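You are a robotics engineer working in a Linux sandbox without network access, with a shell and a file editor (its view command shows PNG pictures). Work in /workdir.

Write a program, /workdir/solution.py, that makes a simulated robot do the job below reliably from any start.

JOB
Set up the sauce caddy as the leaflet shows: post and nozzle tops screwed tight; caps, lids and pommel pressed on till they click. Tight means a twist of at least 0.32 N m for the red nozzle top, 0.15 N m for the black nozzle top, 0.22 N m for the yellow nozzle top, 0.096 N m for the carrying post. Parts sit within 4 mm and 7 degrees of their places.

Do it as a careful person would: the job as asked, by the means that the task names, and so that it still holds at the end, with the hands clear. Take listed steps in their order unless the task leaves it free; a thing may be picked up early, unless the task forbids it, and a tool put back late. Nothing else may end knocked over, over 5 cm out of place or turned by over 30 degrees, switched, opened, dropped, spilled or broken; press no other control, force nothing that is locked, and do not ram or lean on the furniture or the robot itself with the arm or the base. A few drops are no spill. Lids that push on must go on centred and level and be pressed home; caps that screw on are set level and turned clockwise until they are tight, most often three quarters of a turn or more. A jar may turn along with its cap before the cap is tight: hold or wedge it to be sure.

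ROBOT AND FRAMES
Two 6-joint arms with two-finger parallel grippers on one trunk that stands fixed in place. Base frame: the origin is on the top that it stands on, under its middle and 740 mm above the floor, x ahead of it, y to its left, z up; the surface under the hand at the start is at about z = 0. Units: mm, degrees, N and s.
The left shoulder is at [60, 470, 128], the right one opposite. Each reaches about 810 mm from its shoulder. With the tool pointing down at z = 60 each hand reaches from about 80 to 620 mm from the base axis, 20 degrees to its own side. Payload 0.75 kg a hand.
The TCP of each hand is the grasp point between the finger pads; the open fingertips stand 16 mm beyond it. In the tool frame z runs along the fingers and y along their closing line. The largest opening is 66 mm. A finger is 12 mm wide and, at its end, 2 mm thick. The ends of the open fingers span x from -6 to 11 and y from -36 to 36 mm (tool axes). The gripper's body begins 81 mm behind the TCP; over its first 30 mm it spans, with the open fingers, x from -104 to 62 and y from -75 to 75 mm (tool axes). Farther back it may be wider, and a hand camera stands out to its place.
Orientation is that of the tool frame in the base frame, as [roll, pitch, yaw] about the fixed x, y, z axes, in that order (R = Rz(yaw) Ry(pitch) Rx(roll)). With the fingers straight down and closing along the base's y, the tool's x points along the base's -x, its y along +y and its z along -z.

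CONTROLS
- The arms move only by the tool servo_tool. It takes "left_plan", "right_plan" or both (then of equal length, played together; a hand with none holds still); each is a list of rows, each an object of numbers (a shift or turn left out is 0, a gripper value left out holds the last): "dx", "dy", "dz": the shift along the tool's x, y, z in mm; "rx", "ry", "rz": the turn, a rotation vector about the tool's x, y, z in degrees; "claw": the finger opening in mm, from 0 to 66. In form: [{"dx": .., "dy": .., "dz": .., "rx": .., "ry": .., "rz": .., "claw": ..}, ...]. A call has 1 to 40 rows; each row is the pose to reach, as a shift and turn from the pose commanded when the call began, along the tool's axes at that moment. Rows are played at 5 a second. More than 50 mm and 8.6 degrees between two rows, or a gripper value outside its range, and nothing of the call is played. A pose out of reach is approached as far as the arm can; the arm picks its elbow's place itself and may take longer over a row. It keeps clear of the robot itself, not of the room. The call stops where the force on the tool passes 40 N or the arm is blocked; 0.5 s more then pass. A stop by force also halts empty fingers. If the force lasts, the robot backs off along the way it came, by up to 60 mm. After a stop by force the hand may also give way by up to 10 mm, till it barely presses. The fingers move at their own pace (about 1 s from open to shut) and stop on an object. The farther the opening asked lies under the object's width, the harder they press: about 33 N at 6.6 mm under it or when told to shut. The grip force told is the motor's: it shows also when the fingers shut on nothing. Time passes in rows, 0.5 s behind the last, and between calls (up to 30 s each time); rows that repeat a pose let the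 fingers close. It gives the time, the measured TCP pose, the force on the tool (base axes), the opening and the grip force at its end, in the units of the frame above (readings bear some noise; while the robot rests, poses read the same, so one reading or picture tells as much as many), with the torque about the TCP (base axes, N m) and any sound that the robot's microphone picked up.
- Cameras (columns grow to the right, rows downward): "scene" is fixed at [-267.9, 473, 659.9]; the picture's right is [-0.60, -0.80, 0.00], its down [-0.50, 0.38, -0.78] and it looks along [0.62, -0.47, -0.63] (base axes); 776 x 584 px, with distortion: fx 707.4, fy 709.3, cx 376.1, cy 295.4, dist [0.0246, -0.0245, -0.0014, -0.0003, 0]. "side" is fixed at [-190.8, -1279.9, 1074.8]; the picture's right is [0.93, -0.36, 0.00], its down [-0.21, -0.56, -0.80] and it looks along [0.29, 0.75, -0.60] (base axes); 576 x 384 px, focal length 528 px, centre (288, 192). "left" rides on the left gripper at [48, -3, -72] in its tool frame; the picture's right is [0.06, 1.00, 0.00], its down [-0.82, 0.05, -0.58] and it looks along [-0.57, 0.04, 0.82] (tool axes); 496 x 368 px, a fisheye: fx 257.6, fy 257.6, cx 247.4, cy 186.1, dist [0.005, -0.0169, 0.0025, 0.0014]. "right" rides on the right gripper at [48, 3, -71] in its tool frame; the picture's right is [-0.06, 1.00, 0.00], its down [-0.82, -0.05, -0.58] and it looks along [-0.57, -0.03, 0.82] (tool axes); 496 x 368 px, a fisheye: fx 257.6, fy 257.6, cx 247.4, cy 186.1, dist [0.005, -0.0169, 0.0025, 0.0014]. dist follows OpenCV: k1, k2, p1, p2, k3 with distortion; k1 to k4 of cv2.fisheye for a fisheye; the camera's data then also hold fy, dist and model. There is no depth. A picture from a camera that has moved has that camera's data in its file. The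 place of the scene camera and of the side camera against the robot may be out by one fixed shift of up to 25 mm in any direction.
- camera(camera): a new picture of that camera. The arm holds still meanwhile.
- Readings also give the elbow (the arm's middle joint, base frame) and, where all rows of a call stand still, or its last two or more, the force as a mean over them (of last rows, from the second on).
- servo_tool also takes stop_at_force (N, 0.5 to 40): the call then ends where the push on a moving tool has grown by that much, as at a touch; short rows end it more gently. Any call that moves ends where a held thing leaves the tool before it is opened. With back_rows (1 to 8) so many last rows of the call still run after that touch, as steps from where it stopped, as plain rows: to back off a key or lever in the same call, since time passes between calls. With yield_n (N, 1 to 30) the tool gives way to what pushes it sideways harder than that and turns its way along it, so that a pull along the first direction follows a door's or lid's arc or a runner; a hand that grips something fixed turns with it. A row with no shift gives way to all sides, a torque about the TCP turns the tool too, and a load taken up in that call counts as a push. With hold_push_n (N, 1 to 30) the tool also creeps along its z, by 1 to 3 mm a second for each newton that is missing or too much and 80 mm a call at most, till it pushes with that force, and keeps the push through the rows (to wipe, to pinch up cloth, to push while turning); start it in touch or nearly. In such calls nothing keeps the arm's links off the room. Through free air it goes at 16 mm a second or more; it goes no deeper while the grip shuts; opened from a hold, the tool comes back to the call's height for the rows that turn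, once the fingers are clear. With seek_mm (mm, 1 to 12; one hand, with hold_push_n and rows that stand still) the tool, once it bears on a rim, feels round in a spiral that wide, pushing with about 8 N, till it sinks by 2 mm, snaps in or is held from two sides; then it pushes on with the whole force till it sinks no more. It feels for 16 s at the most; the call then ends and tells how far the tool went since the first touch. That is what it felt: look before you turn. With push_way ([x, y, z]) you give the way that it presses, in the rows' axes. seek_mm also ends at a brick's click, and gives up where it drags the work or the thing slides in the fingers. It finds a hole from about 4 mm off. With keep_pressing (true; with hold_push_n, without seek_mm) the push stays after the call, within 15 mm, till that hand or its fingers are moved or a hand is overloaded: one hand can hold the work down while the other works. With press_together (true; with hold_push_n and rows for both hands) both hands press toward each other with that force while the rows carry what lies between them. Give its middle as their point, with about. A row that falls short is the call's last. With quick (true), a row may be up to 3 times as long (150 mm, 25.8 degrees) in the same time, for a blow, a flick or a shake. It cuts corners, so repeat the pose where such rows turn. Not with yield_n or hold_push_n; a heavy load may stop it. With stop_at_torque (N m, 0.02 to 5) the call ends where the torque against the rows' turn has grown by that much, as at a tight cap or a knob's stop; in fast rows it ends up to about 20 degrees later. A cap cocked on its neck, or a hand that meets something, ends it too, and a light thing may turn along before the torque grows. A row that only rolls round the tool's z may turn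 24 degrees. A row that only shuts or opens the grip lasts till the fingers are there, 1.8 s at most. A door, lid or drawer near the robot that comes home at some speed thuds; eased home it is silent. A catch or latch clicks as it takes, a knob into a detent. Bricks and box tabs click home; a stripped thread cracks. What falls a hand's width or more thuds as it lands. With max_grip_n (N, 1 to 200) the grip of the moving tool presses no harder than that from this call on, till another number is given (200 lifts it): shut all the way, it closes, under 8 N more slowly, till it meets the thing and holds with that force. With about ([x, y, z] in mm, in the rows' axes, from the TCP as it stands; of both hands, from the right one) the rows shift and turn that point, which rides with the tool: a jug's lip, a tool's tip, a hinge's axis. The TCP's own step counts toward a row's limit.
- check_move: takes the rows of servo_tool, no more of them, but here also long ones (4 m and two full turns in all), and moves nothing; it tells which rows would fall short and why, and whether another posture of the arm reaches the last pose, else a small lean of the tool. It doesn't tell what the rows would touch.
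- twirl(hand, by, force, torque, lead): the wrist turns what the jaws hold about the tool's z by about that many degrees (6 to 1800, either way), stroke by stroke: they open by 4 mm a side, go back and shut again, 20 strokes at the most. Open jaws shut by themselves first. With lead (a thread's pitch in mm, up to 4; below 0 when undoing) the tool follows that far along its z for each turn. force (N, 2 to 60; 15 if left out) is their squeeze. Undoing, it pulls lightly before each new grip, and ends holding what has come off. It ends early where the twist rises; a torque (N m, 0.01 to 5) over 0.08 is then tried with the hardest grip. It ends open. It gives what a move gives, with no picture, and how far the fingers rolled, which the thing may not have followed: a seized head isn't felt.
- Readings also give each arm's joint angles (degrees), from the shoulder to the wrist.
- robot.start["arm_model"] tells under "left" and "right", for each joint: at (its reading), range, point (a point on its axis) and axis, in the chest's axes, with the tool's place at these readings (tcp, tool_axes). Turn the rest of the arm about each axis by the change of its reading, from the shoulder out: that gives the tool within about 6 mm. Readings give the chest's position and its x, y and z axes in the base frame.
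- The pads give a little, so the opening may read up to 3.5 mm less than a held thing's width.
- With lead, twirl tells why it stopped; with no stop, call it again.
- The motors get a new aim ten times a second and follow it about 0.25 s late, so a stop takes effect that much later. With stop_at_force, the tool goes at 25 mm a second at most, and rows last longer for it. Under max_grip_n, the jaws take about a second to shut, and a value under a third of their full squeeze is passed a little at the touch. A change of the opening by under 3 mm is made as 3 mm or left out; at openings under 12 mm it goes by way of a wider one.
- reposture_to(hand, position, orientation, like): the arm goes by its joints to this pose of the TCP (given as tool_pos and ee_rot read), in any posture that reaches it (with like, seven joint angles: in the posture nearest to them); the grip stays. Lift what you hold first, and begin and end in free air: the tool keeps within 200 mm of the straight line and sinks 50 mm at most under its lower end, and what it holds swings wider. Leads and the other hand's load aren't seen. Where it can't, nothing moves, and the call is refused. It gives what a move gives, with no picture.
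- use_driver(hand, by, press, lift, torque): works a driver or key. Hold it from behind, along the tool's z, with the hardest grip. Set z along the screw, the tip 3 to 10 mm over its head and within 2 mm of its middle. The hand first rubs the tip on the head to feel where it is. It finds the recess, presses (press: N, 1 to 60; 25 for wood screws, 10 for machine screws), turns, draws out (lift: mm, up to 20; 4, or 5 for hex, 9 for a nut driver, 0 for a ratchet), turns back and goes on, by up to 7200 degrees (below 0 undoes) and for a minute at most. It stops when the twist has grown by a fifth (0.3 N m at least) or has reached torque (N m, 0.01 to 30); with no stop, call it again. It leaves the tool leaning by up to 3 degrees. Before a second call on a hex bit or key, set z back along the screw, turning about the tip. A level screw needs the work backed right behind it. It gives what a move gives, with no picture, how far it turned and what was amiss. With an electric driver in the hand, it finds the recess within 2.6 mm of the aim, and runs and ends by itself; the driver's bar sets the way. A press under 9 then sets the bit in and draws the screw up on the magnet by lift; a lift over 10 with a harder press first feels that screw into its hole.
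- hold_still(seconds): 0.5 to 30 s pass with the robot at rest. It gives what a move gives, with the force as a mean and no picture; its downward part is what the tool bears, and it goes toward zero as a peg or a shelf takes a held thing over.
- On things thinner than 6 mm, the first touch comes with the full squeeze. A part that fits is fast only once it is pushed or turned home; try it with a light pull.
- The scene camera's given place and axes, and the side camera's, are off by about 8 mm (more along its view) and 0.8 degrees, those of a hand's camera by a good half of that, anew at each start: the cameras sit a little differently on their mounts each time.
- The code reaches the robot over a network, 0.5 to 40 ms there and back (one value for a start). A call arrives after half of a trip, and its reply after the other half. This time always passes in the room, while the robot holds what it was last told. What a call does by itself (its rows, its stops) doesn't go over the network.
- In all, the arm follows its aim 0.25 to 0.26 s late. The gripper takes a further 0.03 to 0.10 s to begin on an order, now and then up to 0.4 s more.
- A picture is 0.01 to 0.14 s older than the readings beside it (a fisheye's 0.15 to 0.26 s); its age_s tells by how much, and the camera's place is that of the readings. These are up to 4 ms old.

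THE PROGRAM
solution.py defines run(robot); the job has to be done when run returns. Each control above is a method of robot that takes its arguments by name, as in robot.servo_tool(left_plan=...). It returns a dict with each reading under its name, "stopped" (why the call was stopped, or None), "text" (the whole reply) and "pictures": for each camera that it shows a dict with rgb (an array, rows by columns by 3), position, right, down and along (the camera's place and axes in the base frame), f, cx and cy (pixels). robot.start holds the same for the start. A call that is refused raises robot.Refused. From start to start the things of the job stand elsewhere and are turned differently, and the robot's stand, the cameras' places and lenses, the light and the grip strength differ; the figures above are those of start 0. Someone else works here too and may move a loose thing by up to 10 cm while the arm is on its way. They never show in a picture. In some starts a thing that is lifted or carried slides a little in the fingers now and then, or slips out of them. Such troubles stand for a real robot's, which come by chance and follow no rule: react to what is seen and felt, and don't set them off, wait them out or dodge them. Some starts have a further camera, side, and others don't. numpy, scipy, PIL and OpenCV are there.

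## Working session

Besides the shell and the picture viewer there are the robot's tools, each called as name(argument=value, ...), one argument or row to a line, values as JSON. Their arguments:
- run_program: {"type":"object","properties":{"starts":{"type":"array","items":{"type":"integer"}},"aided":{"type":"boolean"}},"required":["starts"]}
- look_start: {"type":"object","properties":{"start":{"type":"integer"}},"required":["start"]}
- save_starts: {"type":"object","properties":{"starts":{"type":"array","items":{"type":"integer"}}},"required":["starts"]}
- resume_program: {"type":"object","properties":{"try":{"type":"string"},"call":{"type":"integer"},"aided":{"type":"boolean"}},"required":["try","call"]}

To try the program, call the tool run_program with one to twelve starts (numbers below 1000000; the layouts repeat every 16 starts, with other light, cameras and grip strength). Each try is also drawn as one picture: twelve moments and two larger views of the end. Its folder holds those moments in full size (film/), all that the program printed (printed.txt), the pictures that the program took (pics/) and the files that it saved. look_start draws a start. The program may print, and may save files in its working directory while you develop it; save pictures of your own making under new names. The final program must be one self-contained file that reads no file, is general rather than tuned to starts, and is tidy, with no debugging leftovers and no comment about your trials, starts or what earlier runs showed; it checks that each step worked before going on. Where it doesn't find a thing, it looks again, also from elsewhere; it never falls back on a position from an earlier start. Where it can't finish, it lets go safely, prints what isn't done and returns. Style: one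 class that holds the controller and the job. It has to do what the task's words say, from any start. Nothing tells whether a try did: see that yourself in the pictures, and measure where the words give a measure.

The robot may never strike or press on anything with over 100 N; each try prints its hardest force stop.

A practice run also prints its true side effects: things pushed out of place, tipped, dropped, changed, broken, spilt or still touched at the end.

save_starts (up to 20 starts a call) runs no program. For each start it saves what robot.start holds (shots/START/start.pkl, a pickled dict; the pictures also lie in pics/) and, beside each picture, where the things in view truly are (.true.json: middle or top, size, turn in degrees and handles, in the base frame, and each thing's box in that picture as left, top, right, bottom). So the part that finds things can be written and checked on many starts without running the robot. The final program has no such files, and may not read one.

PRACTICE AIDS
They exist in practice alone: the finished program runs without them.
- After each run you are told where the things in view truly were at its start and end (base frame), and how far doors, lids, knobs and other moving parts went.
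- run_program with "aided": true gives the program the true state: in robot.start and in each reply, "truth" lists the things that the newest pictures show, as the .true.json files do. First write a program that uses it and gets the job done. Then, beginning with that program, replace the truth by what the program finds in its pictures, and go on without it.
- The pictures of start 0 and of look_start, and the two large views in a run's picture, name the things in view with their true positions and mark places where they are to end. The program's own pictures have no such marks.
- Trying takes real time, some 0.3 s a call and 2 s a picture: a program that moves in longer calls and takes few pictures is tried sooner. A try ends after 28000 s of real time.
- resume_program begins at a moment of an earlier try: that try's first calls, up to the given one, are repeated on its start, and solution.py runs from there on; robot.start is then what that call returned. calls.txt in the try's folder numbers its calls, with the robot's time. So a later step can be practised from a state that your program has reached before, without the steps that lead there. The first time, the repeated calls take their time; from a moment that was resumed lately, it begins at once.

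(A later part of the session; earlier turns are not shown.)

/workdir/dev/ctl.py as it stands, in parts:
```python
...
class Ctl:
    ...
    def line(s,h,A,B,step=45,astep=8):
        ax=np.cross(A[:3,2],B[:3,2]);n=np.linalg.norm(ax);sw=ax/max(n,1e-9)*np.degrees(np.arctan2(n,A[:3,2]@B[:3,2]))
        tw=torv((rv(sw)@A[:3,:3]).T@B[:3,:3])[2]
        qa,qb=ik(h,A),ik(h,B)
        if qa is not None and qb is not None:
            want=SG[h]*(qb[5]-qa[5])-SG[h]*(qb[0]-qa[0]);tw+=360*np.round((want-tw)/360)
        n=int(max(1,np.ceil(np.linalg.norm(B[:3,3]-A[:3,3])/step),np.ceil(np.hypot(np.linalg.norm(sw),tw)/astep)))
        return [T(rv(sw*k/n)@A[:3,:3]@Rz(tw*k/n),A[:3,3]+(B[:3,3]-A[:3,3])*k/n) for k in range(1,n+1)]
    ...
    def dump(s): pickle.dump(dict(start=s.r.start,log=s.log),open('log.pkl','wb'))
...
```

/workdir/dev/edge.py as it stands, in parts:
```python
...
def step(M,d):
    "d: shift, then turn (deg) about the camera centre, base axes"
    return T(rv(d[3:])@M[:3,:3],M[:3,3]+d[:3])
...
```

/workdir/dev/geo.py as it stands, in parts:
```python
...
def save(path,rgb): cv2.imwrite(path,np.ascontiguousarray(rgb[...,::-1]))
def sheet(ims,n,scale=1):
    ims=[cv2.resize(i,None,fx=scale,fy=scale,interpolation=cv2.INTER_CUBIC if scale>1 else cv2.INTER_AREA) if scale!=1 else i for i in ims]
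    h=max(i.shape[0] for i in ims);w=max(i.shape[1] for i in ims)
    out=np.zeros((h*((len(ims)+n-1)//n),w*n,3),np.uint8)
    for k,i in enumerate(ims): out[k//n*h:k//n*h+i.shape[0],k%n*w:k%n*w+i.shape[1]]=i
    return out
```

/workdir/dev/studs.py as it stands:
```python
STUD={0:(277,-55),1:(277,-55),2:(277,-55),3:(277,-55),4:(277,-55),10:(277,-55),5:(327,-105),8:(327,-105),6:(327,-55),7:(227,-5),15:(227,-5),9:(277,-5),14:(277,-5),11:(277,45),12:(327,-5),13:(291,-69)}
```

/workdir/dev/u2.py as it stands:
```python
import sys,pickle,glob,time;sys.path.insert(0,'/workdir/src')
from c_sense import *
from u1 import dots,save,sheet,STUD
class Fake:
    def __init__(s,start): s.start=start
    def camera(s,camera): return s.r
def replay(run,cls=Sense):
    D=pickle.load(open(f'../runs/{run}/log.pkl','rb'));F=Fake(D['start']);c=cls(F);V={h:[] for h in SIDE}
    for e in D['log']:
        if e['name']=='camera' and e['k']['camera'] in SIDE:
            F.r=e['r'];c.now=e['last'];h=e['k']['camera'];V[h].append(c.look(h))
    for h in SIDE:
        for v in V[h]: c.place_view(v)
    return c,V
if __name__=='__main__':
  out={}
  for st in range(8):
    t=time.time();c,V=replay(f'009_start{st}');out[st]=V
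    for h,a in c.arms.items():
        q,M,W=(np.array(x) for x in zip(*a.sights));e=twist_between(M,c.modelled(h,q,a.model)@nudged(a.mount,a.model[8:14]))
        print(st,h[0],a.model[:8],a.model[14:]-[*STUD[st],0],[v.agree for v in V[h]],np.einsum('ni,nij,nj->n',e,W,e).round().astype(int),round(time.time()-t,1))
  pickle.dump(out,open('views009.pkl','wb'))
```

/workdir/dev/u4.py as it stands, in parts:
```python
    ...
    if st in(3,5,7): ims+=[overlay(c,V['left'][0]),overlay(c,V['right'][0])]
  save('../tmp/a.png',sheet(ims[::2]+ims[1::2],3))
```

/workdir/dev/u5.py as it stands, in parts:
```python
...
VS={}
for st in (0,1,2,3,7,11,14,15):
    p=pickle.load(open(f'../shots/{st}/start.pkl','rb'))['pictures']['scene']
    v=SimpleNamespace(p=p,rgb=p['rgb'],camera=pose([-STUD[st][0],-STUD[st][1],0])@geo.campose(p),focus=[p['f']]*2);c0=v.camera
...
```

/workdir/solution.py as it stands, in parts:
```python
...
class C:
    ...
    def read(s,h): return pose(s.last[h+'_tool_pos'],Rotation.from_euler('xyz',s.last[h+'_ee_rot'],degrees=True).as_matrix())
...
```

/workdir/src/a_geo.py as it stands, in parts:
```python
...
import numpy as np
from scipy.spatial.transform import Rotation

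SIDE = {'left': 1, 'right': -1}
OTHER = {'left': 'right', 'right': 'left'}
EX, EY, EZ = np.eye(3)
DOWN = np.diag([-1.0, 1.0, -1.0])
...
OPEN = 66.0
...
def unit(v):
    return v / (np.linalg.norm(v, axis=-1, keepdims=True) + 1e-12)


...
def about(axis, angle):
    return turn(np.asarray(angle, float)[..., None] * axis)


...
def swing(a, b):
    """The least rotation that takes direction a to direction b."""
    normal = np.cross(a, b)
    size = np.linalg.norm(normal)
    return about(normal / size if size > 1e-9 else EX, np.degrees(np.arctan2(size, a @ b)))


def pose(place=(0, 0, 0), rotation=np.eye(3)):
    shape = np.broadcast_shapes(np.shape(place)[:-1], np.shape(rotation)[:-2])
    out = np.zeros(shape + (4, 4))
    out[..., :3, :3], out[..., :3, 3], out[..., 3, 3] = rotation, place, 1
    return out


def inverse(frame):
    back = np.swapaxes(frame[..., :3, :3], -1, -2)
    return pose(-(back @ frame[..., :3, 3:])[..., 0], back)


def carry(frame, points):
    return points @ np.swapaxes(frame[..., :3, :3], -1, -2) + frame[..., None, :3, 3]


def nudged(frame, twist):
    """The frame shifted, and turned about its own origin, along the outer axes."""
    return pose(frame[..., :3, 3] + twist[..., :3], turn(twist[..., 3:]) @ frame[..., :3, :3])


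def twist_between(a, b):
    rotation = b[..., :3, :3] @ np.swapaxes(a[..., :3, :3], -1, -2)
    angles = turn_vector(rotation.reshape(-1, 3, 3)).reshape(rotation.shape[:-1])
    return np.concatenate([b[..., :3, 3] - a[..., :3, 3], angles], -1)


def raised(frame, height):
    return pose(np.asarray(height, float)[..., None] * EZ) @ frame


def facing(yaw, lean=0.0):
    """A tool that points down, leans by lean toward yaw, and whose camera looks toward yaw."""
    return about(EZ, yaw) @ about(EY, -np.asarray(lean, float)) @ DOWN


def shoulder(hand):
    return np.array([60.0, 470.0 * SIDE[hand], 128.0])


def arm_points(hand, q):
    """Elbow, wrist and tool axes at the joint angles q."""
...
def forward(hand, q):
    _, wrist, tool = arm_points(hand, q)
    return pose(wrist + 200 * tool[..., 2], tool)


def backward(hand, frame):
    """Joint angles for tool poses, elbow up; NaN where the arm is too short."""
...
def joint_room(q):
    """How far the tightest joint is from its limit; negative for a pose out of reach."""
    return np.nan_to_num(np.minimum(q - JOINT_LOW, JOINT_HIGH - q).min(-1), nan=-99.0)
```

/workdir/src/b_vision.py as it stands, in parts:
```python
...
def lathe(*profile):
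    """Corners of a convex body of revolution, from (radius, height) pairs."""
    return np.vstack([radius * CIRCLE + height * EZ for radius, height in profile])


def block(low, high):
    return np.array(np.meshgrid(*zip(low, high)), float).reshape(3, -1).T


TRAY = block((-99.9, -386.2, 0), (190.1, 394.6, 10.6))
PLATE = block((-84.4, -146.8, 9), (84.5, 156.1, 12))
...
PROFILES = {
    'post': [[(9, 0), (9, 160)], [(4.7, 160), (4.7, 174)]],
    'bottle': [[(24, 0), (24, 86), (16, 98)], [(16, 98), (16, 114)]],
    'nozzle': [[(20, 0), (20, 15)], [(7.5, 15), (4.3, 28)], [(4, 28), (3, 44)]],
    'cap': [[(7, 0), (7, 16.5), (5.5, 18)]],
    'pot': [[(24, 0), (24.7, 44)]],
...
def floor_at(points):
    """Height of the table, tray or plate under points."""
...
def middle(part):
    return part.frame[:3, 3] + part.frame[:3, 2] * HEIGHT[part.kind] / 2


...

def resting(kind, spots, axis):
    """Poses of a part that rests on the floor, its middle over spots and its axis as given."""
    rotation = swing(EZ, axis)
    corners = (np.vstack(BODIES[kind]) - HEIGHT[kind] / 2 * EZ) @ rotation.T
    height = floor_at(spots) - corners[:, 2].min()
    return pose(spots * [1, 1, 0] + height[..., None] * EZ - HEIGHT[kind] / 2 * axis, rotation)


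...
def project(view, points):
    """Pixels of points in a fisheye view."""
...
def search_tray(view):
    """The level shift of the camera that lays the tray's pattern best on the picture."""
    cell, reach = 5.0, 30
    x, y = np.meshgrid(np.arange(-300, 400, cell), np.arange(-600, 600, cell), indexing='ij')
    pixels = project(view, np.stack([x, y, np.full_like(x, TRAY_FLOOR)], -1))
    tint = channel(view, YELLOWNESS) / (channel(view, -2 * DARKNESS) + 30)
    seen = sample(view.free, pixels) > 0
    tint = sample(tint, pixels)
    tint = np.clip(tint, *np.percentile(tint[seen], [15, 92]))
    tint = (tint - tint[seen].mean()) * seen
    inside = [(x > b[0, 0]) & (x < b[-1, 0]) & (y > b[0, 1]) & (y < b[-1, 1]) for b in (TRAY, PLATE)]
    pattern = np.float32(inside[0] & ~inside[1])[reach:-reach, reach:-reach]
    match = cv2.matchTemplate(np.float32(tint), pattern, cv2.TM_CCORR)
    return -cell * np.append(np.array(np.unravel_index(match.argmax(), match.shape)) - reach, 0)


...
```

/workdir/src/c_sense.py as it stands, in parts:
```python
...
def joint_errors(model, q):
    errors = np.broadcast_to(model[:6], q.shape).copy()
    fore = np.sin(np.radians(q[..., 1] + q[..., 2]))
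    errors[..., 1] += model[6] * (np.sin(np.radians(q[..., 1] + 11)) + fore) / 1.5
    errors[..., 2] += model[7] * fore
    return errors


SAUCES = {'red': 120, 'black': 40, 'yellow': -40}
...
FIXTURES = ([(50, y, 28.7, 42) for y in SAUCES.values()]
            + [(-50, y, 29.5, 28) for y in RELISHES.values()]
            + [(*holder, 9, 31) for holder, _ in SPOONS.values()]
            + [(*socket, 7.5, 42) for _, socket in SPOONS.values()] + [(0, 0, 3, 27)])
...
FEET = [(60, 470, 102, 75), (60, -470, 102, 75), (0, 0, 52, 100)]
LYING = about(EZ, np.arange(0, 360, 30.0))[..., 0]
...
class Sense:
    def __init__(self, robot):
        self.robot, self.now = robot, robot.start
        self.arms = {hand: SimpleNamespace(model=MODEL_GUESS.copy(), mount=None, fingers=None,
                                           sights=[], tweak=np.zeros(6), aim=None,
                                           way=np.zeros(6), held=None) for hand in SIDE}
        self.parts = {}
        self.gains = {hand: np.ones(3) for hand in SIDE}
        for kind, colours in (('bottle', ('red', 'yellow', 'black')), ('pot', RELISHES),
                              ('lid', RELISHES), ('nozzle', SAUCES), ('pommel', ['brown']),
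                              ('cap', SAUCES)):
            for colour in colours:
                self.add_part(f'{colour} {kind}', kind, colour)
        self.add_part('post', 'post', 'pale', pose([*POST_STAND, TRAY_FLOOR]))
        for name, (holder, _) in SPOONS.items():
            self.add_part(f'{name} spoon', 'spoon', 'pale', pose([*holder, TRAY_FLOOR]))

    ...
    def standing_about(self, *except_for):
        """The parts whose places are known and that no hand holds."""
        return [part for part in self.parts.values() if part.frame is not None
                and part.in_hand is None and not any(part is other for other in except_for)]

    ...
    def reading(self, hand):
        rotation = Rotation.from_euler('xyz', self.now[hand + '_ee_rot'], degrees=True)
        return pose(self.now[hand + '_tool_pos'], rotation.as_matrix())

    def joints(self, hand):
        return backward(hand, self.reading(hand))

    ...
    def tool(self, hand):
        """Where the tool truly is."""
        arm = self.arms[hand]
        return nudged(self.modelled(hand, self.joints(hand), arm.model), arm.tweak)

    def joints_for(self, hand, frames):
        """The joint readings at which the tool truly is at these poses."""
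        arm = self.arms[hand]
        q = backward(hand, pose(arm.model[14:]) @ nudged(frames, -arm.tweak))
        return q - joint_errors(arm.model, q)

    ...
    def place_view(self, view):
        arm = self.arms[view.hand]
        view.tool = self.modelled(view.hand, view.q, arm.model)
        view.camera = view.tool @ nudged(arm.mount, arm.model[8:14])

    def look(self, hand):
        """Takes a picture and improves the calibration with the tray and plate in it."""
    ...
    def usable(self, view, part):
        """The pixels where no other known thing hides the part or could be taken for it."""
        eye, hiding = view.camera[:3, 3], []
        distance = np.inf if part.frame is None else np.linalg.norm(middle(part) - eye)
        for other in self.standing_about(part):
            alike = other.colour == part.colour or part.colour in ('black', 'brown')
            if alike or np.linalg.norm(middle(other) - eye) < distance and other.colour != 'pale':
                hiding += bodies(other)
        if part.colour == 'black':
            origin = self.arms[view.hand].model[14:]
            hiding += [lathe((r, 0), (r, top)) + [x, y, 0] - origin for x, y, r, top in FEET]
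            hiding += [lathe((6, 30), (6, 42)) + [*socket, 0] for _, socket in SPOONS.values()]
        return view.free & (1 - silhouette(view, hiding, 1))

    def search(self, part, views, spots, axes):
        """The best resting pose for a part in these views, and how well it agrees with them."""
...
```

```bash
cd /workdir/src; cat > d_move.py <<'E'
from c_sense import *


def box_points(low, high, step=14.0):
    """Points on the faces of a box."""
    axes = [np.linspace(a, b, int(np.ceil((b - a) / step)) + 1) for a, b in zip(low, high)]
    points = np.array(np.meshgrid(*axes)).reshape(3, -1).T
    return points[((points == low) | (points == high)).any(1)]


def finger_points():
    """Points on the +y finger with the jaws shut."""
    sections = [(16, -2, 6, 0, 2), (11, -4, 9, 0.5, 4.5), (5, -6, 11, 1, 7), (-3, -9, 12, 2, 10.5),
                (-12, -12, 14, 3, 14.5), (-22, -16, 16, 4, 19), (-33, -20, 19, 5, 23),
                (-44, -24, 22, 6, 27), (-55, -28, 30, 7, 30), (-67, -30, 30, 7, 31)]
    return np.array([(x, y, z) for z, x0, x1, y0, y1 in sections
                     for x in np.linspace(x0, x1, 3 + (z < -20)) for y in (y0, y1)])


FINGER_POINTS = finger_points()
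HAND_POINTS = np.vstack([box_points((-28, -75, -110), (36, 75, -81)),
                         box_points((38, -16, -92), (62, 16, -62)),
                         box_points((-104, -23, -135), (-58, 23, -85), 16),
                         box_points((-58, -20, -140), (-28, 20, -110), 20),
                         box_points((-34, -38, -170), (36, 38, -110), 20)])
# Friction of each joint, and the weight that it bears, as the lead of its aim over its place.
FRICTION = np.array([0.15, 0.68, 0.42, 0.2, 0.25, 0.18])


def cylinder_distance(points, radius, low, high):
    side = np.hypot(points[..., 0], points[..., 1]) - radius
    end = np.maximum(low - points[..., 2], points[..., 2] - high)
    return np.hypot(np.maximum(side, 0), np.maximum(end, 0)) + np.minimum(np.maximum(side, end), 0)


def rod_distance(points, a, b):
    share = np.clip((points - a) @ (b - a) / ((b - a) @ (b - a)), 0, 1)
    return np.linalg.norm(points - a - share[..., None] * (b - a), axis=-1)


def eased(count):
    share = np.arange(1, count + 1) / count
    return 0.55 * share + 0.45 * share ** 2 * (3 - 2 * share)


def joint_lead(q, way):
    """How far the aim must lie ahead of joints that last moved this way."""
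    upper = np.radians(q[..., 1])
    out = (59.55 * np.cos(upper) + 300 * np.sin(upper) + 300 * np.sin(upper + np.radians(q[..., 2])))
    lead = FRICTION * way + [0, -0.2, -0.2, 0, 0, 0]
    lead[..., 1] += (0.13 * way[..., 1] - 0.3) * (out - 400) / 100
    return lead


class Trouble(Exception):
    """A step went wrong in a way that a new attempt may mend."""


class Move(Sense):
    # ------------------------------------------------------------ clearance

    def hand_points(self, gap):
        finger = FINGER_POINTS + gap / 2 * EY
        return np.vstack([finger, finger * [1, -1, 1], HAND_POINTS])

    def clearance(self, hand, q, gap, load=None, ignore=()):
        """Least distance between the arm, at each row of joint readings, and all else.

        load is a part and its pose in the tool frame; it counts as a piece of the arm.
        """
        arm = self.arms[hand]
        origin = arm.model[14:]
        elbow, wrist, axes = arm_points(hand, q + joint_errors(arm.model, q))
        local = self.hand_points(gap)
        if load is not None:
            skin = [lathe(*np.linspace(a, b, 2 + int(b[1] - a[1]) // 14))[::4]
                    for piece in PROFILES[load[0].kind] for a, b in zip(piece, piece[1:])]
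            local = np.vstack([local, carry(load[1], np.vstack(skin))])
            ignore = (*ignore, load[0])
        points = carry(pose(wrist + 200 * axes[..., 2] - origin, axes), local)
        fore = wrist[:, None] + (elbow - wrist)[:, None] * np.linspace(0, 1, 9)[:, None] - origin
        points = np.concatenate([points, fore], 1)
        radii = np.append(np.zeros(len(local)), [42, 42, 36, 33, 33, 36, 40, 45, 50])
        x, y, z = np.moveaxis(points, -1, 0)
        shelf = np.stack([140 - x, y + 78, abs(z - 422) - 22], -1)
        leaflet = np.stack([0.89 * (200 + 0.5 * z - x), abs(y) - 235, z - 285], -1)
        away = np.minimum(shelf.max(-1), leaflet.max(-1))
        away = np.minimum(away, np.minimum(390 - x, z - floor_at(points) + 9))
        away = np.minimum(away, rod_distance(points + origin, 60 * EZ, np.array([-200, 0, 690])) - 24)
        least = (away - radii).min(1)
        solids = [(pose(origin * -1 + [x, y, 0]), r, 0, top) for x, y, r, top in FEET]
        solids += [(pose(shoulder(hand) * [1, 1, 0] - origin), 62, 0, 175)]
        solids += [(pose([x, y, 0]), r, 0, top) for x, y, r, top in FIXTURES]
        for part in self.standing_about(*ignore):
            solids += [(part.frame, max(r for r, _ in piece), piece[0][1], piece[-1][1])
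                       for piece in PROFILES[part.kind]]
        low, high = points.min(1) - 45, points.max(1) + 45
        for frame, radius, bottom, top in solids:
            ends = carry(frame, np.array([bottom * EZ, top * EZ]))
            near = ((high > ends.min(0) - radius) & (low < ends.max(0) + radius)).all(1)
            if near.any():
                inside = carry(inverse(frame), points[near])
                away = cylinder_distance(inside, radius, bottom, top) - radii
                least[near] = np.minimum(least[near], away.min(1))
        other = OTHER[hand]
        elbow, wrist, axes = arm_points(other, self.joints(other))
        for a, b, radius in ((elbow, wrist, 45), (wrist, wrist + 200 * axes[:, 2], 45),
                             (wrist + 85 * axes[:, 2], wrist + 90 * axes[:, 2], 110)):
            away = rod_distance(points[:, ::5] + origin, a, b) - radius - radii[::5]
            least = np.minimum(least, away.min(1))
        return least

    def load(self, hand):
        part = self.arms[hand].held
        return None if part is None else (part, part.in_hand)

    def stretch(self, hand, a, b, step=8.0):
        """Joint readings from a to b, so dense that nothing on the hand skips more than step."""
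        size = abs(b - a) @ np.radians([500, 500, 400, 150, 250, 110]) * 0.7
        return np.linspace(a, b, int(size / step) + 2)

    def route(self, hand, start, goal, gap, load):
        """Corners of a clear path through joint space, or None."""
        ends = self.clearance(hand, np.array([start, goal]), gap, load)
        ends_at = forward(hand, np.array([start, goal]))

        def clear(a, b):
            q = self.stretch(hand, a, b)
            apart = np.linalg.norm(forward(hand, q)[:, None, :3, 3] - ends_at[:, :3, 3], axis=-1)
            wanted = np.minimum(14, (ends - 1.5 + 0.15 * apart).min(1))
            return all((self.clearance(hand, q[k], gap, load) >= wanted[k]).all()
                       for k in (slice(None, None, 6), slice(None)))

        def drawn_back(q):
            frame = forward(hand, q)
            inward = unit((shoulder(hand) - frame[:3, 3]) * [1, 1, 0])
            shifts = [up * EZ + back * inward for up in (25, 55, 90, 140, 200)
                      for back in (0, 25, 60, 110, 170)]
            shifts += [-far * frame[:3, 2] for far in (40, 90)]
            trials = backward(hand, pose(np.array(shifts)) @ frame)
            trials = trials[joint_room(trials) > 0]
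            return trials[self.clearance(hand, trials, gap, load) > 12] if len(trials) else trials

        if clear(start, goal):
            return [goal]
        home = self.joints_for(hand, self.rest_pose(hand))
        nodes = np.vstack([start, goal, drawn_back(start), drawn_back(goal), home,
                           np.append(home[:5], start[5]), np.append(home[:5], goal[5])])
        costs = (abs(nodes[:, None] - nodes) * [1.5, 1.5, 1, 1, 1, 1]).max(-1) + 12
        checked = {(0, 1): False}
        costs[0, 1] = np.inf
        for _ in range(150):
            total, before = dijkstra(np.where(np.isinf(costs), 0, costs), indices=0,
                                     return_predecessors=True)
            if np.isinf(total[1]):
                break
            chain = [1]
            while chain[0] != 0:
                chain.insert(0, before[chain[0]])
            for edge in zip(chain, chain[1:]):
                if edge not in checked:
                    checked[edge] = clear(*nodes[list(edge)])
                if not checked[edge]:
                    costs[edge] = np.inf
                    break
            else:
                return list(nodes[chain[1:]])
        return None

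    def rest_pose(self, hand):
        return pose(np.array([235, 300 * SIDE[hand], 290]) - self.arms[hand].model[14:], DOWN)

    # ------------------------------------------------------------ moving

    def call(self, tool, **arguments):
        self.now = getattr(self.robot, tool)(**arguments)
        return self.now

    def anchor(self, hand):
        """Makes the robot's commanded pose known again, in free air."""
        arm = self.arms[hand]
        try:
            self.call('reposture_to', hand=hand,
                      position=[float(v) for v in self.now[hand + '_tool_pos']],
                      orientation=[float(v) for v in self.now[hand + '_ee_rot']])
        except self.robot.Refused:
            pass

    def send(self, hand, aims, claw=None, **options):
        """Plays commanded poses; tells whether all of them were played."""
        arm, poses = self.arms[hand], [self.arms[hand].aim]
        for aim in aims:
            twist = twist_between(poses[-1], aim)
            count = int(max(np.linalg.norm(twist[:3]) / 48, np.linalg.norm(twist[3:]) / 8.0)) + 1
            poses += list(nudged(poses[-1], np.arange(1, count + 1)[:, None] / count * twist))
        poses = np.array(poses[1:])
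        while len(poses):
            rows = twist_between(np.eye(4), inverse(arm.aim) @ poses[:40])
            jumps = np.linalg.norm(np.diff(rows[:, 3:], axis=0), axis=1)
            rows = rows[:1 + np.append(jumps > 8.55, True).argmax()]
            plan = [dict(zip(('dx', 'dy', 'dz', 'rx', 'ry', 'rz'), map(float, row))) for row in rows]
            if claw is not None:
                plan[0]['claw'] = float(np.clip(claw, 0, OPEN))
            reply = self.call('servo_tool', **{hand + '_plan': plan}, **options)
            arm.aim, poses = poses[len(rows) - 1], poses[len(rows):]
            if reply['stopped'] or 'out of reach' in reply['text']:
                arm.aim, arm.adrift = self.reading(hand), True
                return False
        return True

    def follow(self, hand, path, trimmed=False, rest=0, **options):
        """Leads the joints through these readings, with an aim ahead to beat their friction."""
        arm, here = self.arms[hand], self.joints(hand)
        trim = backward(hand, arm.aim) - here - joint_lead(here, arm.way) if trimmed else 0
        aims, last = [], here
        for q in path:
            arm.way = np.where(abs(q - last) > 0.04, np.sign(q - last), arm.way)
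            aims.append(forward(hand, q + joint_lead(q, arm.way) + trim))
            last = q
        return self.send(hand, aims + aims[-1:] * rest, **options)

    def travel(self, hand, goal, claw=None, rest=1):
        """Takes the tool to a pose by a path that is clear of everything."""
        arm = self.arms[hand]
        if arm.adrift:
            arm.aim, arm.adrift = self.reading(hand), False
            self.anchor(hand)
        arm.tweak = np.zeros(6)
        here, there = self.joints(hand), self.joints_for(hand, goal)
        gap = max(self.gap(hand), claw or 0)
        corners = joint_room(there) > -1 and self.route(hand, here, there, gap, self.load(hand))
        if not corners:
            raise Trouble('no clear way for the arm')
        path = []
        for a, b in zip([here] + corners, corners):
            whole = forward(hand, np.linspace(a, b, 9))
            steps = 8 * twist_between(whole[:-1], whole[1:])
            count = max(np.linalg.norm(steps[:, :3], axis=1).max() / 34,
                        np.linalg.norm(steps[:, 3:], axis=1).max() / 6.2, abs(b - a).max() / 9)
            path += list(a + (b - a) * eased(int(count) + 1)[:, None])
        if not self.follow(hand, path, claw=claw, rest=rest):
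            raise Trouble('the arm was stopped on its way')

    def slide(self, hand, goal, step=12.0, trimmed=True, **options):
        """Takes the tool to a pose in a straight line."""
        here = self.tool(hand)
        twist = twist_between(here, goal)
        count = int(max(np.linalg.norm(twist[:3]) / step, np.linalg.norm(twist[3:]) / 5)) + 1
        path = self.joints_for(hand, nudged(here, eased(count)[:, None] * twist))
        if not (joint_room(path) > -5).all():
            raise Trouble('a pose is out of reach')
        return self.follow(hand, path, trimmed, **options)

    def miss(self, hand, goal, point=10 * EZ):
        """How far a point that rides with the tool is from where the goal would have it."""
        return carry(self.tool(hand), point[None])[0] - carry(goal, point[None])[0]

    def settle(self, hand, goal, point=10 * EZ, within=(0.5, 0.5, 0.8), tries=4):
        """Corrects the tool till that point is where the goal has it."""
        for _ in range(tries):
            if (abs(self.miss(hand, goal, point)) < within).all():
                break
            self.slide(hand, goal)
        return self.miss(hand, goal, point)

    def claw(self, hand, opening, rows=2, **options):
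        self.send(hand, [self.arms[hand].aim] * rows, claw=opening, **options)
        return self.gap(hand)
E
sed -i 's/^from scipy.spatial.transform import Rotation/from scipy.sparse.csgraph import dijkstra\nfrom scipy.spatial.transform import Rotation/' a_geo.py
python3 - <<'E'
s=open('c_sense.py').read()
s=s.replace("aim=None,\n","aim=self.reading(hand), adrift=True,\n")
open('c_sense.py','w').write(s)
E
cd ../dev; rm -f ../tmp/a.png; cat > u6.py <<'E'
exec(open('u5.py').read().split('def tri')[0].replace('(0,1,2,3,7,11,14,15)','(0,6,7,13)'))
from d_move import *
ims=[]
for st,h in ((0,'right'),(0,'left'),(6,'left'),(7,'left'),(13,'left'),(7,'right')):
    S=pickle.load(open(f'../shots/{st}/start.pkl','rb'));c=Move(SimpleNamespace(start=S));v=VS[st];k=3
    M=pose([-STUD[st][0],-STUD[st][1],0])@c.reading(h);e,w,_=arm_points(h,c.joints(h))
    im=cv2.resize((255*(v.rgb/255)**.6).astype(np.uint8),None,fx=k,fy=k,interpolation=cv2.INTER_CUBIC)
    for u in B.project(v,carry(M,c.hand_points(66)))*k: cv2.circle(im,(int(u[0]),int(u[1])),1,(255,0,255),-1)
    for t,r in zip(np.linspace(0,1,9),[42,42,36,33,33,36,40,45,50]):
        X=w+(e-w)*t-[*STUD[st],0];u=B.project(v,X)*k;cv2.circle(im,(int(u[0]),int(u[1])),int(r*v.p['f']*k/np.linalg.norm(X-v.camera[:3,3])),(0,255,255),1)
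    u=(B.project(v,carry(M,np.array([[0,0,-110.]]))[0])*k).astype(int);R=int(200*v.p['f']*k/np.linalg.norm(M[:3,3]-v.camera[:3,3]))
    ims.append(cv2.resize(np.pad(im,((R,R),(R,R),(0,0)))[u[1]:u[1]+2*R,u[0]:u[0]+2*R],(560,560),interpolation=cv2.INTER_AREA))
geo.save('../tmp/a.png',geo.sheet(ims,3))
E
python3 u6.py >/dev/null
```

```text
(no output)
```

View /workdir/tmp/a.png

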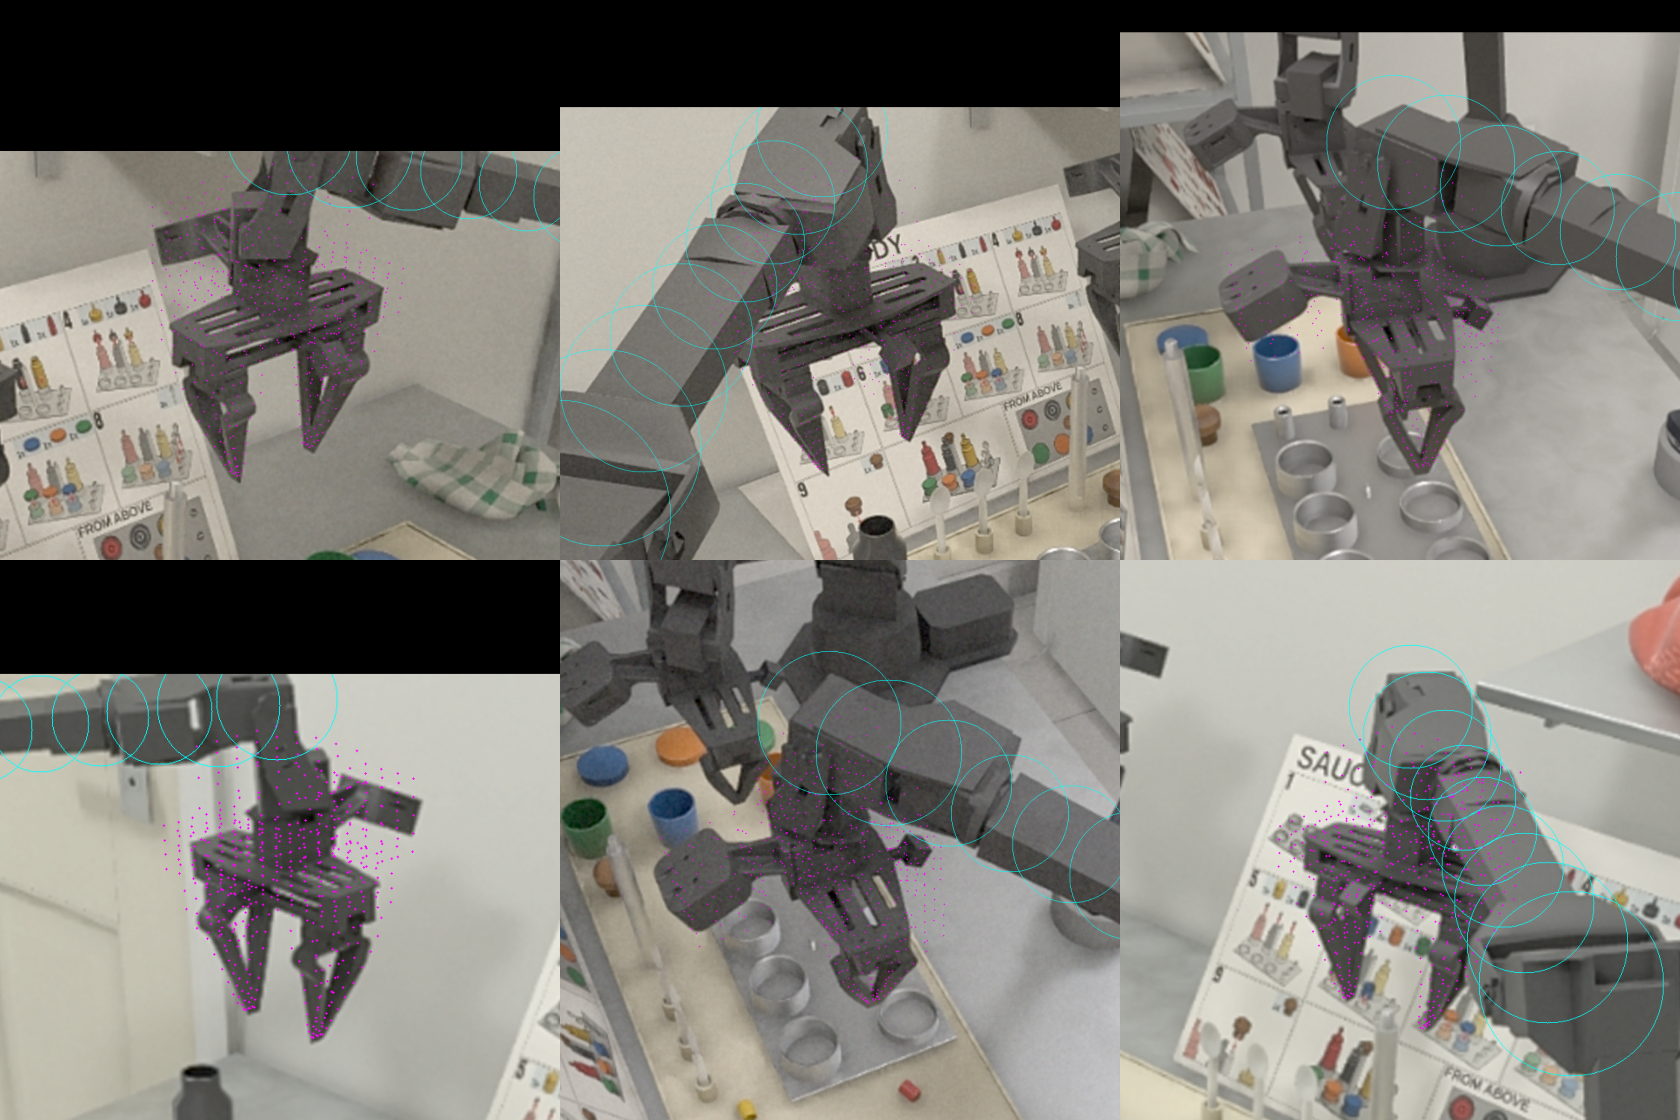

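```bash
cd /workdir/src; python3 - <<'E'
s=open('d_move.py').read()
s=s.replace("""        away = np.minimum(away, np.minimum(390 - x, z - floor_at(points) + 9))
""","""        low_by_design = np.append(10 * (local[:, 2] > -20), np.zeros(9))
        away = np.minimum(away, np.minimum(390 - x, z - floor_at(points) + low_by_design))
""")
s=s.replace("rod_distance(points + origin, 60 * EZ, np.array([-200, 0, 690])) - 24","rod_distance(points + origin, *POLE) - 24")
s=s.replace("box_points((-28, -75, -110), (36, 75, -81))","box_points((-28, -75, -110), (30, 75, -81))")
open('d_move.py','w').write(s)
s=open('c_sense.py').read()
s=s.replace("LYING =","POLE = np.array([(0, 0, 60), (-200, 0, 690.0)])\nLYING =")
s=s.replace("""            hiding += [lathe((6, 30)""","""            elbow = arm_points(view.hand, view.q)[0]
            for a, b, r in ((*POLE, 24), (shoulder(view.hand), elbow, 50),
                            (shoulder(view.hand) - 90 * EZ, shoulder(view.hand), 62),
                            (shoulder(view.hand) - [190, 0, 90], shoulder(view.hand) - 90 * EZ, 62)):
                joints = np.linspace(a, b, 4) - origin
                hiding += [np.vstack([r * BALL + c, r * BALL + d]) for c, d in zip(joints, joints[1:])]
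            hiding += [lathe((6, 30)""")
open('c_sense.py','w').write(s)
s=open('b_vision.py').read()
s=s.replace("TRAY = block(","BALL = lathe((0.5, -0.9), (1, -0.35), (1, 0.35), (0.5, 0.9))[::3]\nTRAY = block(")
s=s.replace("    rotation = swing(EZ, axis)\n","    rotation = upright(axis)\n")
s=s.replace("def resting(",'''def upright(axis):
    """The axes of a part whose z is axis and whose y is level."""
    heading = np.degrees(np.arctan2(axis[1], axis[0]))
    return about(EZ, heading) @ about(EY, np.degrees(np.arccos(np.clip(axis[2], -1, 1))))


def resting(''')
s=s.replace("cell, reach = 5.0, 30","cell, reach = 5.0, 36").replace("np.arange(-300, 400, cell), np.arange(-600, 600, cell)","np.arange(-330, 420, cell), np.arange(-630, 630, cell)")
open('b_vision.py','w').write(s)
E
cat > e_job.py <<'E'
from d_move import *

PAD = np.array([1.7, 0, 10.5])
GRIP_HEIGHT = {'post': 108, 'bottle': 76, 'nozzle': 8, 'cap': 10.5, 'pot': 34, 'lid': 7.5,
               'spoon': 54, 'pommel': 22.5}
GRIP_WIDTH = {'post': 18, 'bottle': 48, 'nozzle': 40, 'cap': 14, 'pot': 49, 'lid': 57, 'spoon': 8,
              'pommel': 38}
YAWS = np.arange(0, 360, 15.0)
LEANS = (0, 12, -12, 24, -24, 36, -36, 48, -48)
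# Where each camera looks to find the loose things: x, y and the way it faces.
SURVEY = {'left': [(60, 400, 70), (130, 230, 0), (40, 130, -80), (-30, 320, -170), (-170, 260, -170)],
          'right': [(80, -280, 0), (40, -110, 80), (-30, -300, 170), (-190, -260, 170)]}


def grip_pose(kind, lean, spin=0.0):
    """The tool's pose in the frame of a part that it holds."""
    return pose(GRIP_HEIGHT[kind] * EZ, facing(spin, lean)) @ pose(-PAD)


def opening_for(kind):
    return min(OPEN, GRIP_WIDTH[kind] + 22.0)


def backed(tool, distance):
    return tool @ pose(-distance * EZ)


class Job(Move):
    def rate(self, hand, tools, gap, load=None, ignore=()):
        """A cost for each tool pose: high near limits and things, infinite where it won't do."""
        q = self.joints_for(hand, tools)
        room = joint_room(q)
        costs = np.full(len(q), np.inf)
        if (room > 0).any():
            space = self.clearance(hand, q[room > 0], gap, load, ignore)
            costs[room > 0] = np.where(space > 2, 40 * np.maximum(0, 1 - space / 12) ** 2, np.inf)
        return costs + 12 * np.maximum(0, 1 - room / 12)

    def effort(self, hand, tools):
        return np.nan_to_num(abs(self.joints_for(hand, tools) - self.joints(hand)).max(-1)) / 40

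    def viewpoint(self, hand, target, distance, yaw=None):
        """A tool pose from which the camera has a free look at the target."""
        yaws, leans = (a.ravel() for a in np.meshgrid(YAWS, (0, -12, 12, 24, 36)))
        axes = facing(yaws, leans)
        mount = self.arms[hand].mount[:3, 3]
        tools = pose(target - axes @ (mount + distance * unit(np.array([-0.22, 0, 1]))), axes)
        costs = self.rate(hand, tools, self.gap(hand), self.load(hand)) + abs(leans + 4) / 6
        costs += self.effort(hand, tools) if yaw is None else abs((yaws - yaw + 180) % 360 - 180) / 8
        if np.isinf(costs.min()):
            raise Trouble('no place to look from')
        return tools[costs.argmin()]

    def survey(self):
        self.views = []
        for hand in SIDE:
            self.anchor(hand)
            self.arms[hand].adrift = False
            tool = self.tool(hand)
            self.slide(hand, pose([min(0, 225 - self.reading(hand)[0, 3]), 0, 0]) @ tool, 35, False)
        for hand, side in SIDE.items():
            first = np.array([230, 200 * side, 330]) - self.arms[hand].model[14:]
            self.travel(hand, pose(first, DOWN), claw=OPEN)
            self.views.append(self.look(hand))
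            for x, y, yaw in SURVEY[hand]:
                self.travel(hand, self.viewpoint(hand, np.array([x, y, 0]), 385, yaw))
                self.views.append(self.look(hand))
            self.travel(hand, self.rest_pose(hand), rest=0)
        for view in self.views:
            self.place_view(view)
        for part in self.parts.values():
            if part.frame is None:
                hand = 'left' if part.colour in SAUCES else 'right'
                spots = np.mgrid[-380:290:4.0, -560:620:4.0, 0:1].reshape(3, -1).T
                spots = spots[(spots[:, 1] * SIDE[hand] > -60)
                              & (spots[:, 0] + self.arms[hand].model[14] > -110)]
                axes = [EZ, *LYING[:6]] if part.kind == 'cap' else [EZ]
                part.score, frame = self.search(part, [v for v in self.views if v.hand == hand], spots, axes)
                if part.score > 0.3:
                    part.frame = frame

    def plan(self, part, goal, hands=tuple(SIDE), leans=LEANS, ignore=()):
        """The cheapest way to take a part and set it at goal: cost, hand, grips here and there."""
        best = (np.inf, None, None, None)
        for hand in hands:
            for lean in leans:
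                grips = grip_pose(part.kind, lean, YAWS)
                gap = opening_for(part.kind)
                takes, puts = part.frame @ grips, goal @ grips
                take = np.maximum(self.rate(hand, takes, gap, ignore=[part]),
                                  self.rate(hand, raised(takes, 25), gap, ignore=[part]))
                take += self.effort(hand, takes)
                if np.isinf(take.min()):
                    continue
                put = np.maximum(self.rate(hand, puts, gap, ignore=[part, *ignore]),
                                 self.rate(hand, raised(puts, 30), gap, ignore=[part, *ignore]))
                rolls = [np.nan_to_num(self.joints_for(hand, tools)[:, 5]) for tools in (takes, puts)]
                costs = take[:, None] + put + abs(rolls[0][:, None] - rolls[1]) / 40 + abs(lean) / 5
                i, j = np.unravel_index(costs.argmin(), costs.shape)
                best = min(best, (costs[i, j], hand, grips[i], grips[j]), key=lambda b: b[0])
        return best
E
cat > ../dev/harness.py <<'E'
import sys,pickle,time,os,traceback,copy
import numpy as np
np.set_printoptions(suppress=True,linewidth=170,precision=1)
class Spy:
    "robot wrapper that logs"
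    def __init__(s,r,n=0): s.r=r;s.start=r.start;s.Refused=r.Refused;s.log=[];s.n=n;s.c=None
    def __getattr__(s,name):
        f=getattr(s.r,name)
        def g(**k):
            r=f(**k);s.n+=1
            s.log.append(dict(n=s.n,name=name,k=k,r=r,last=s.c.now if s.c is not None and name=='camera' else None))
            t=[l for l in r['text'].split('\n') if not l.startswith(('left_','right_','chest','clock','stops so')) and 'joints allow' not in l] if name!='camera' else []
            if t: print(f'   [{s.n} {name}]',' | '.join(t)[:420])
            return r
        return g
def mark(c,name):
    d={k:v for k,v in vars(c).items() if k!='robot'}
    pickle.dump((c.robot.n,d),open(f'ck_{name}.pkl','wb'));print(f'MARK {name} call {c.robot.n} t={c.now["clock"]}')
def begin(cls,robot,ck=None):
    sys.stdout=open('out.txt','w',buffering=1)
    s=Spy(robot);c=cls(s);s.c=c
    if ck:
        s.n,d=pickle.load(open(ck,'rb'));vars(c).update(d)
        if 'left_tool_pos' in robot.start: c.now=robot.start
    return c
def end(c): pickle.dump(dict(start=c.robot.start,log=c.robot.log),open('log.pkl','wb'));mark(c,'end')
def guard(c,f):
    try: f()
    except Exception: traceback.print_exc(file=sys.stdout)
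    end(c)
def st(c,h,tag=''):
    M=c.tool(h);print(tag,h[0],'tcp',M[:3,3],'z',(M[:3,2]*57.3).round(1)[:2],'gap',c.gap(h),'grip',c.now[h+'_grip_force'],'F',c.now[h+'_force'],'M',c.now[h+'_moment'],'t',c.now['clock'])
E
cat > ../solution.py <<'E'
import sys; sys.path[:0]=['/workdir/src','/workdir/dev']
from e_job import *
from harness import *
def run(robot):
    c=begin(Job,robot)
    def f():
        c.survey(); mark(c,'survey')
        print({p.name:(round(p.score,2),None if p.frame is None else middle(p).round().tolist()) for p in c.parts.values() if hasattr(p,'score')})
        p=c.parts['post'];goal=pose([0,0,12.])
        cost,h,g0,g1=c.plan(p,goal);print(cost,h,(p.frame@g0).round(2),(goal@g1).round(2))
        c.travel(h,c.viewpoint(h,np.array([150,-55,170.]),110));c.vp=c.look(h);st(c,h)
        T0=p.frame@g0
        c.travel(h,raised(T0,75),claw=opening_for('post'));c.look(h);st(c,h)
        for z in (40,15,0): c.slide(h,raised(T0,z));print(z,c.miss(h,raised(T0,z)))
        print(c.settle(h,T0));c.look(h);print(c.claw(h,0));st(c,h)
        p.in_hand=inverse(c.tool(h))@p.frame;c.arms[h].held=p
        c.slide(h,raised(T0,25),trimmed=False,rest=1);st(c,h);c.look(h);mark(c,'held')
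        T1=goal@g1
        c.travel(h,raised(T1,30));print(c.miss(h,raised(T1,30)));c.look(h);st(c,h);c.T1=T1;c.h=h;mark(c,'over')
    guard(c,f)
E
cd ../dev; python3 - <<'E'
from u2 import *
from e_job import *
import time
for st in (0,5,7):
    c,V=replay(f'009_start{st}',Job);t=time.time();p=c.parts['post']
    cost,h,g0,g1=c.plan(p,pose([0,0,12.]));print(cost,h,(p.frame@g0)[:3,2].round(2),time.time()-t)
    for h in SIDE:
        q=c.joints_for(h,c.rest_pose(h))
        for x,y,yaw in SURVEY[h]:
            T=c.viewpoint(h,np.array([x,y,0]),385,yaw);q2=c.joints_for(h,T);t=time.time();r=c.route(h,q,q2,66,None);print(h,T[:3,3].round(),q2.round(),r and len(r),round(time.time()-t,2));q=q2
E
```

```text
3.4317794432183373 right [ 0.1 -0.2 -1. ] 0.2842597961425781
left [ 48. 365. 304.] [ 31.  -8.  84.   0. 104. 101.] 1 0.01
left [ 31. 233. 290.] [ 54.   1.  78. -10.  94.  49.] 1 0.01
left [ 17. 226. 290.] [ 49.  -2.  82.   5.  90. -30.] 1 0.01
left [  6. 327. 304.] [  41.  -10.   86.    0.  104. -128.] 1 0.01
left [-134.  267.  304.] [ 72. -15.  91.   0. 104. -98.] 1 0.01
right [ -18. -283.  290.] [ 38. -28. 105.  -5.  93.  36.] 1 0.01
right [  33. -146.  304.] [ 46.   3.  71.   2. 106. -30.] 1 0.02
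right [   6. -307.  304.] [  24.  -19.   95.    2.  104. -142.] 1 0.02
right [-154. -267.  304.] [  64.  -36.  107.    2.  109. -102.] 1 0.02
4.045060328447791 right [ 0.1 -0.2 -1. ] 0.23189520835876465
left [ 49. 368. 304.] [ 31.   7.  66.   4. 108. 106.] 1 0.02
left [ 33. 232. 290.] [ 51.  17.  55.  -6. 101.  48.] 1 0.01
left [ 17. 224. 290.] [ 47.  13.  61.   9.  96. -28.] 1 0.01
left [  4. 327. 304.] [  41.    4.   69.    4.  107. -125.] 1 0.01
left [-136.  267.  304.] [  65.   -3.   78.    4.  106. -101.] 1 0.01
right [ -16. -284.  292.] [ 21. -25. 103.  -4.  90.  20.] 1 0.01
right [  35. -143.  305.] [ 36.   5.  69.   0. 105. -39.] 1 0.02
right [   3. -305.  305.] [  13.  -15.   91.    0.  103. -153.] 1 0.02
right [-157. -265.  305.] [  43.  -38.  108.    0.  109. -123.] 1 0.02
3.604561846590193 right [ 0.1 -0.1 -1. ] 0.34183812141418457
left [ 48. 366. 304.] [ 26. -20.  95.   0. 106. 105.] 1 0.01
left [ 94. 233. 304.] [ 42.   2.  72.   0. 107.  46.] 1 0.02
left [ 34. 166. 304.] [ 56.   4.  69.   0. 108. -15.] 1 0.01
left [  6. 326. 304.] [  39.  -22.   97.    0.  107. -122.] 1 0.02
left [-134.  266.  304.] [ 79. -26. 100.   0. 108. -82.] 1 0.01
right [ -18. -282.  290.] [ 61. -26. 104. -12.  95.  61.] 1 0.01
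right [  33. -145.  304.] [ 59.   6.  68.  -2. 106. -14.] 1 0.02
right [   5. -307.  304.] [  43.  -22.   97.   -2.  104. -119.] 1 0.02
right [-155. -267.  304.] [ 87. -28. 102.  -2. 106. -76.] 1 0.01
```

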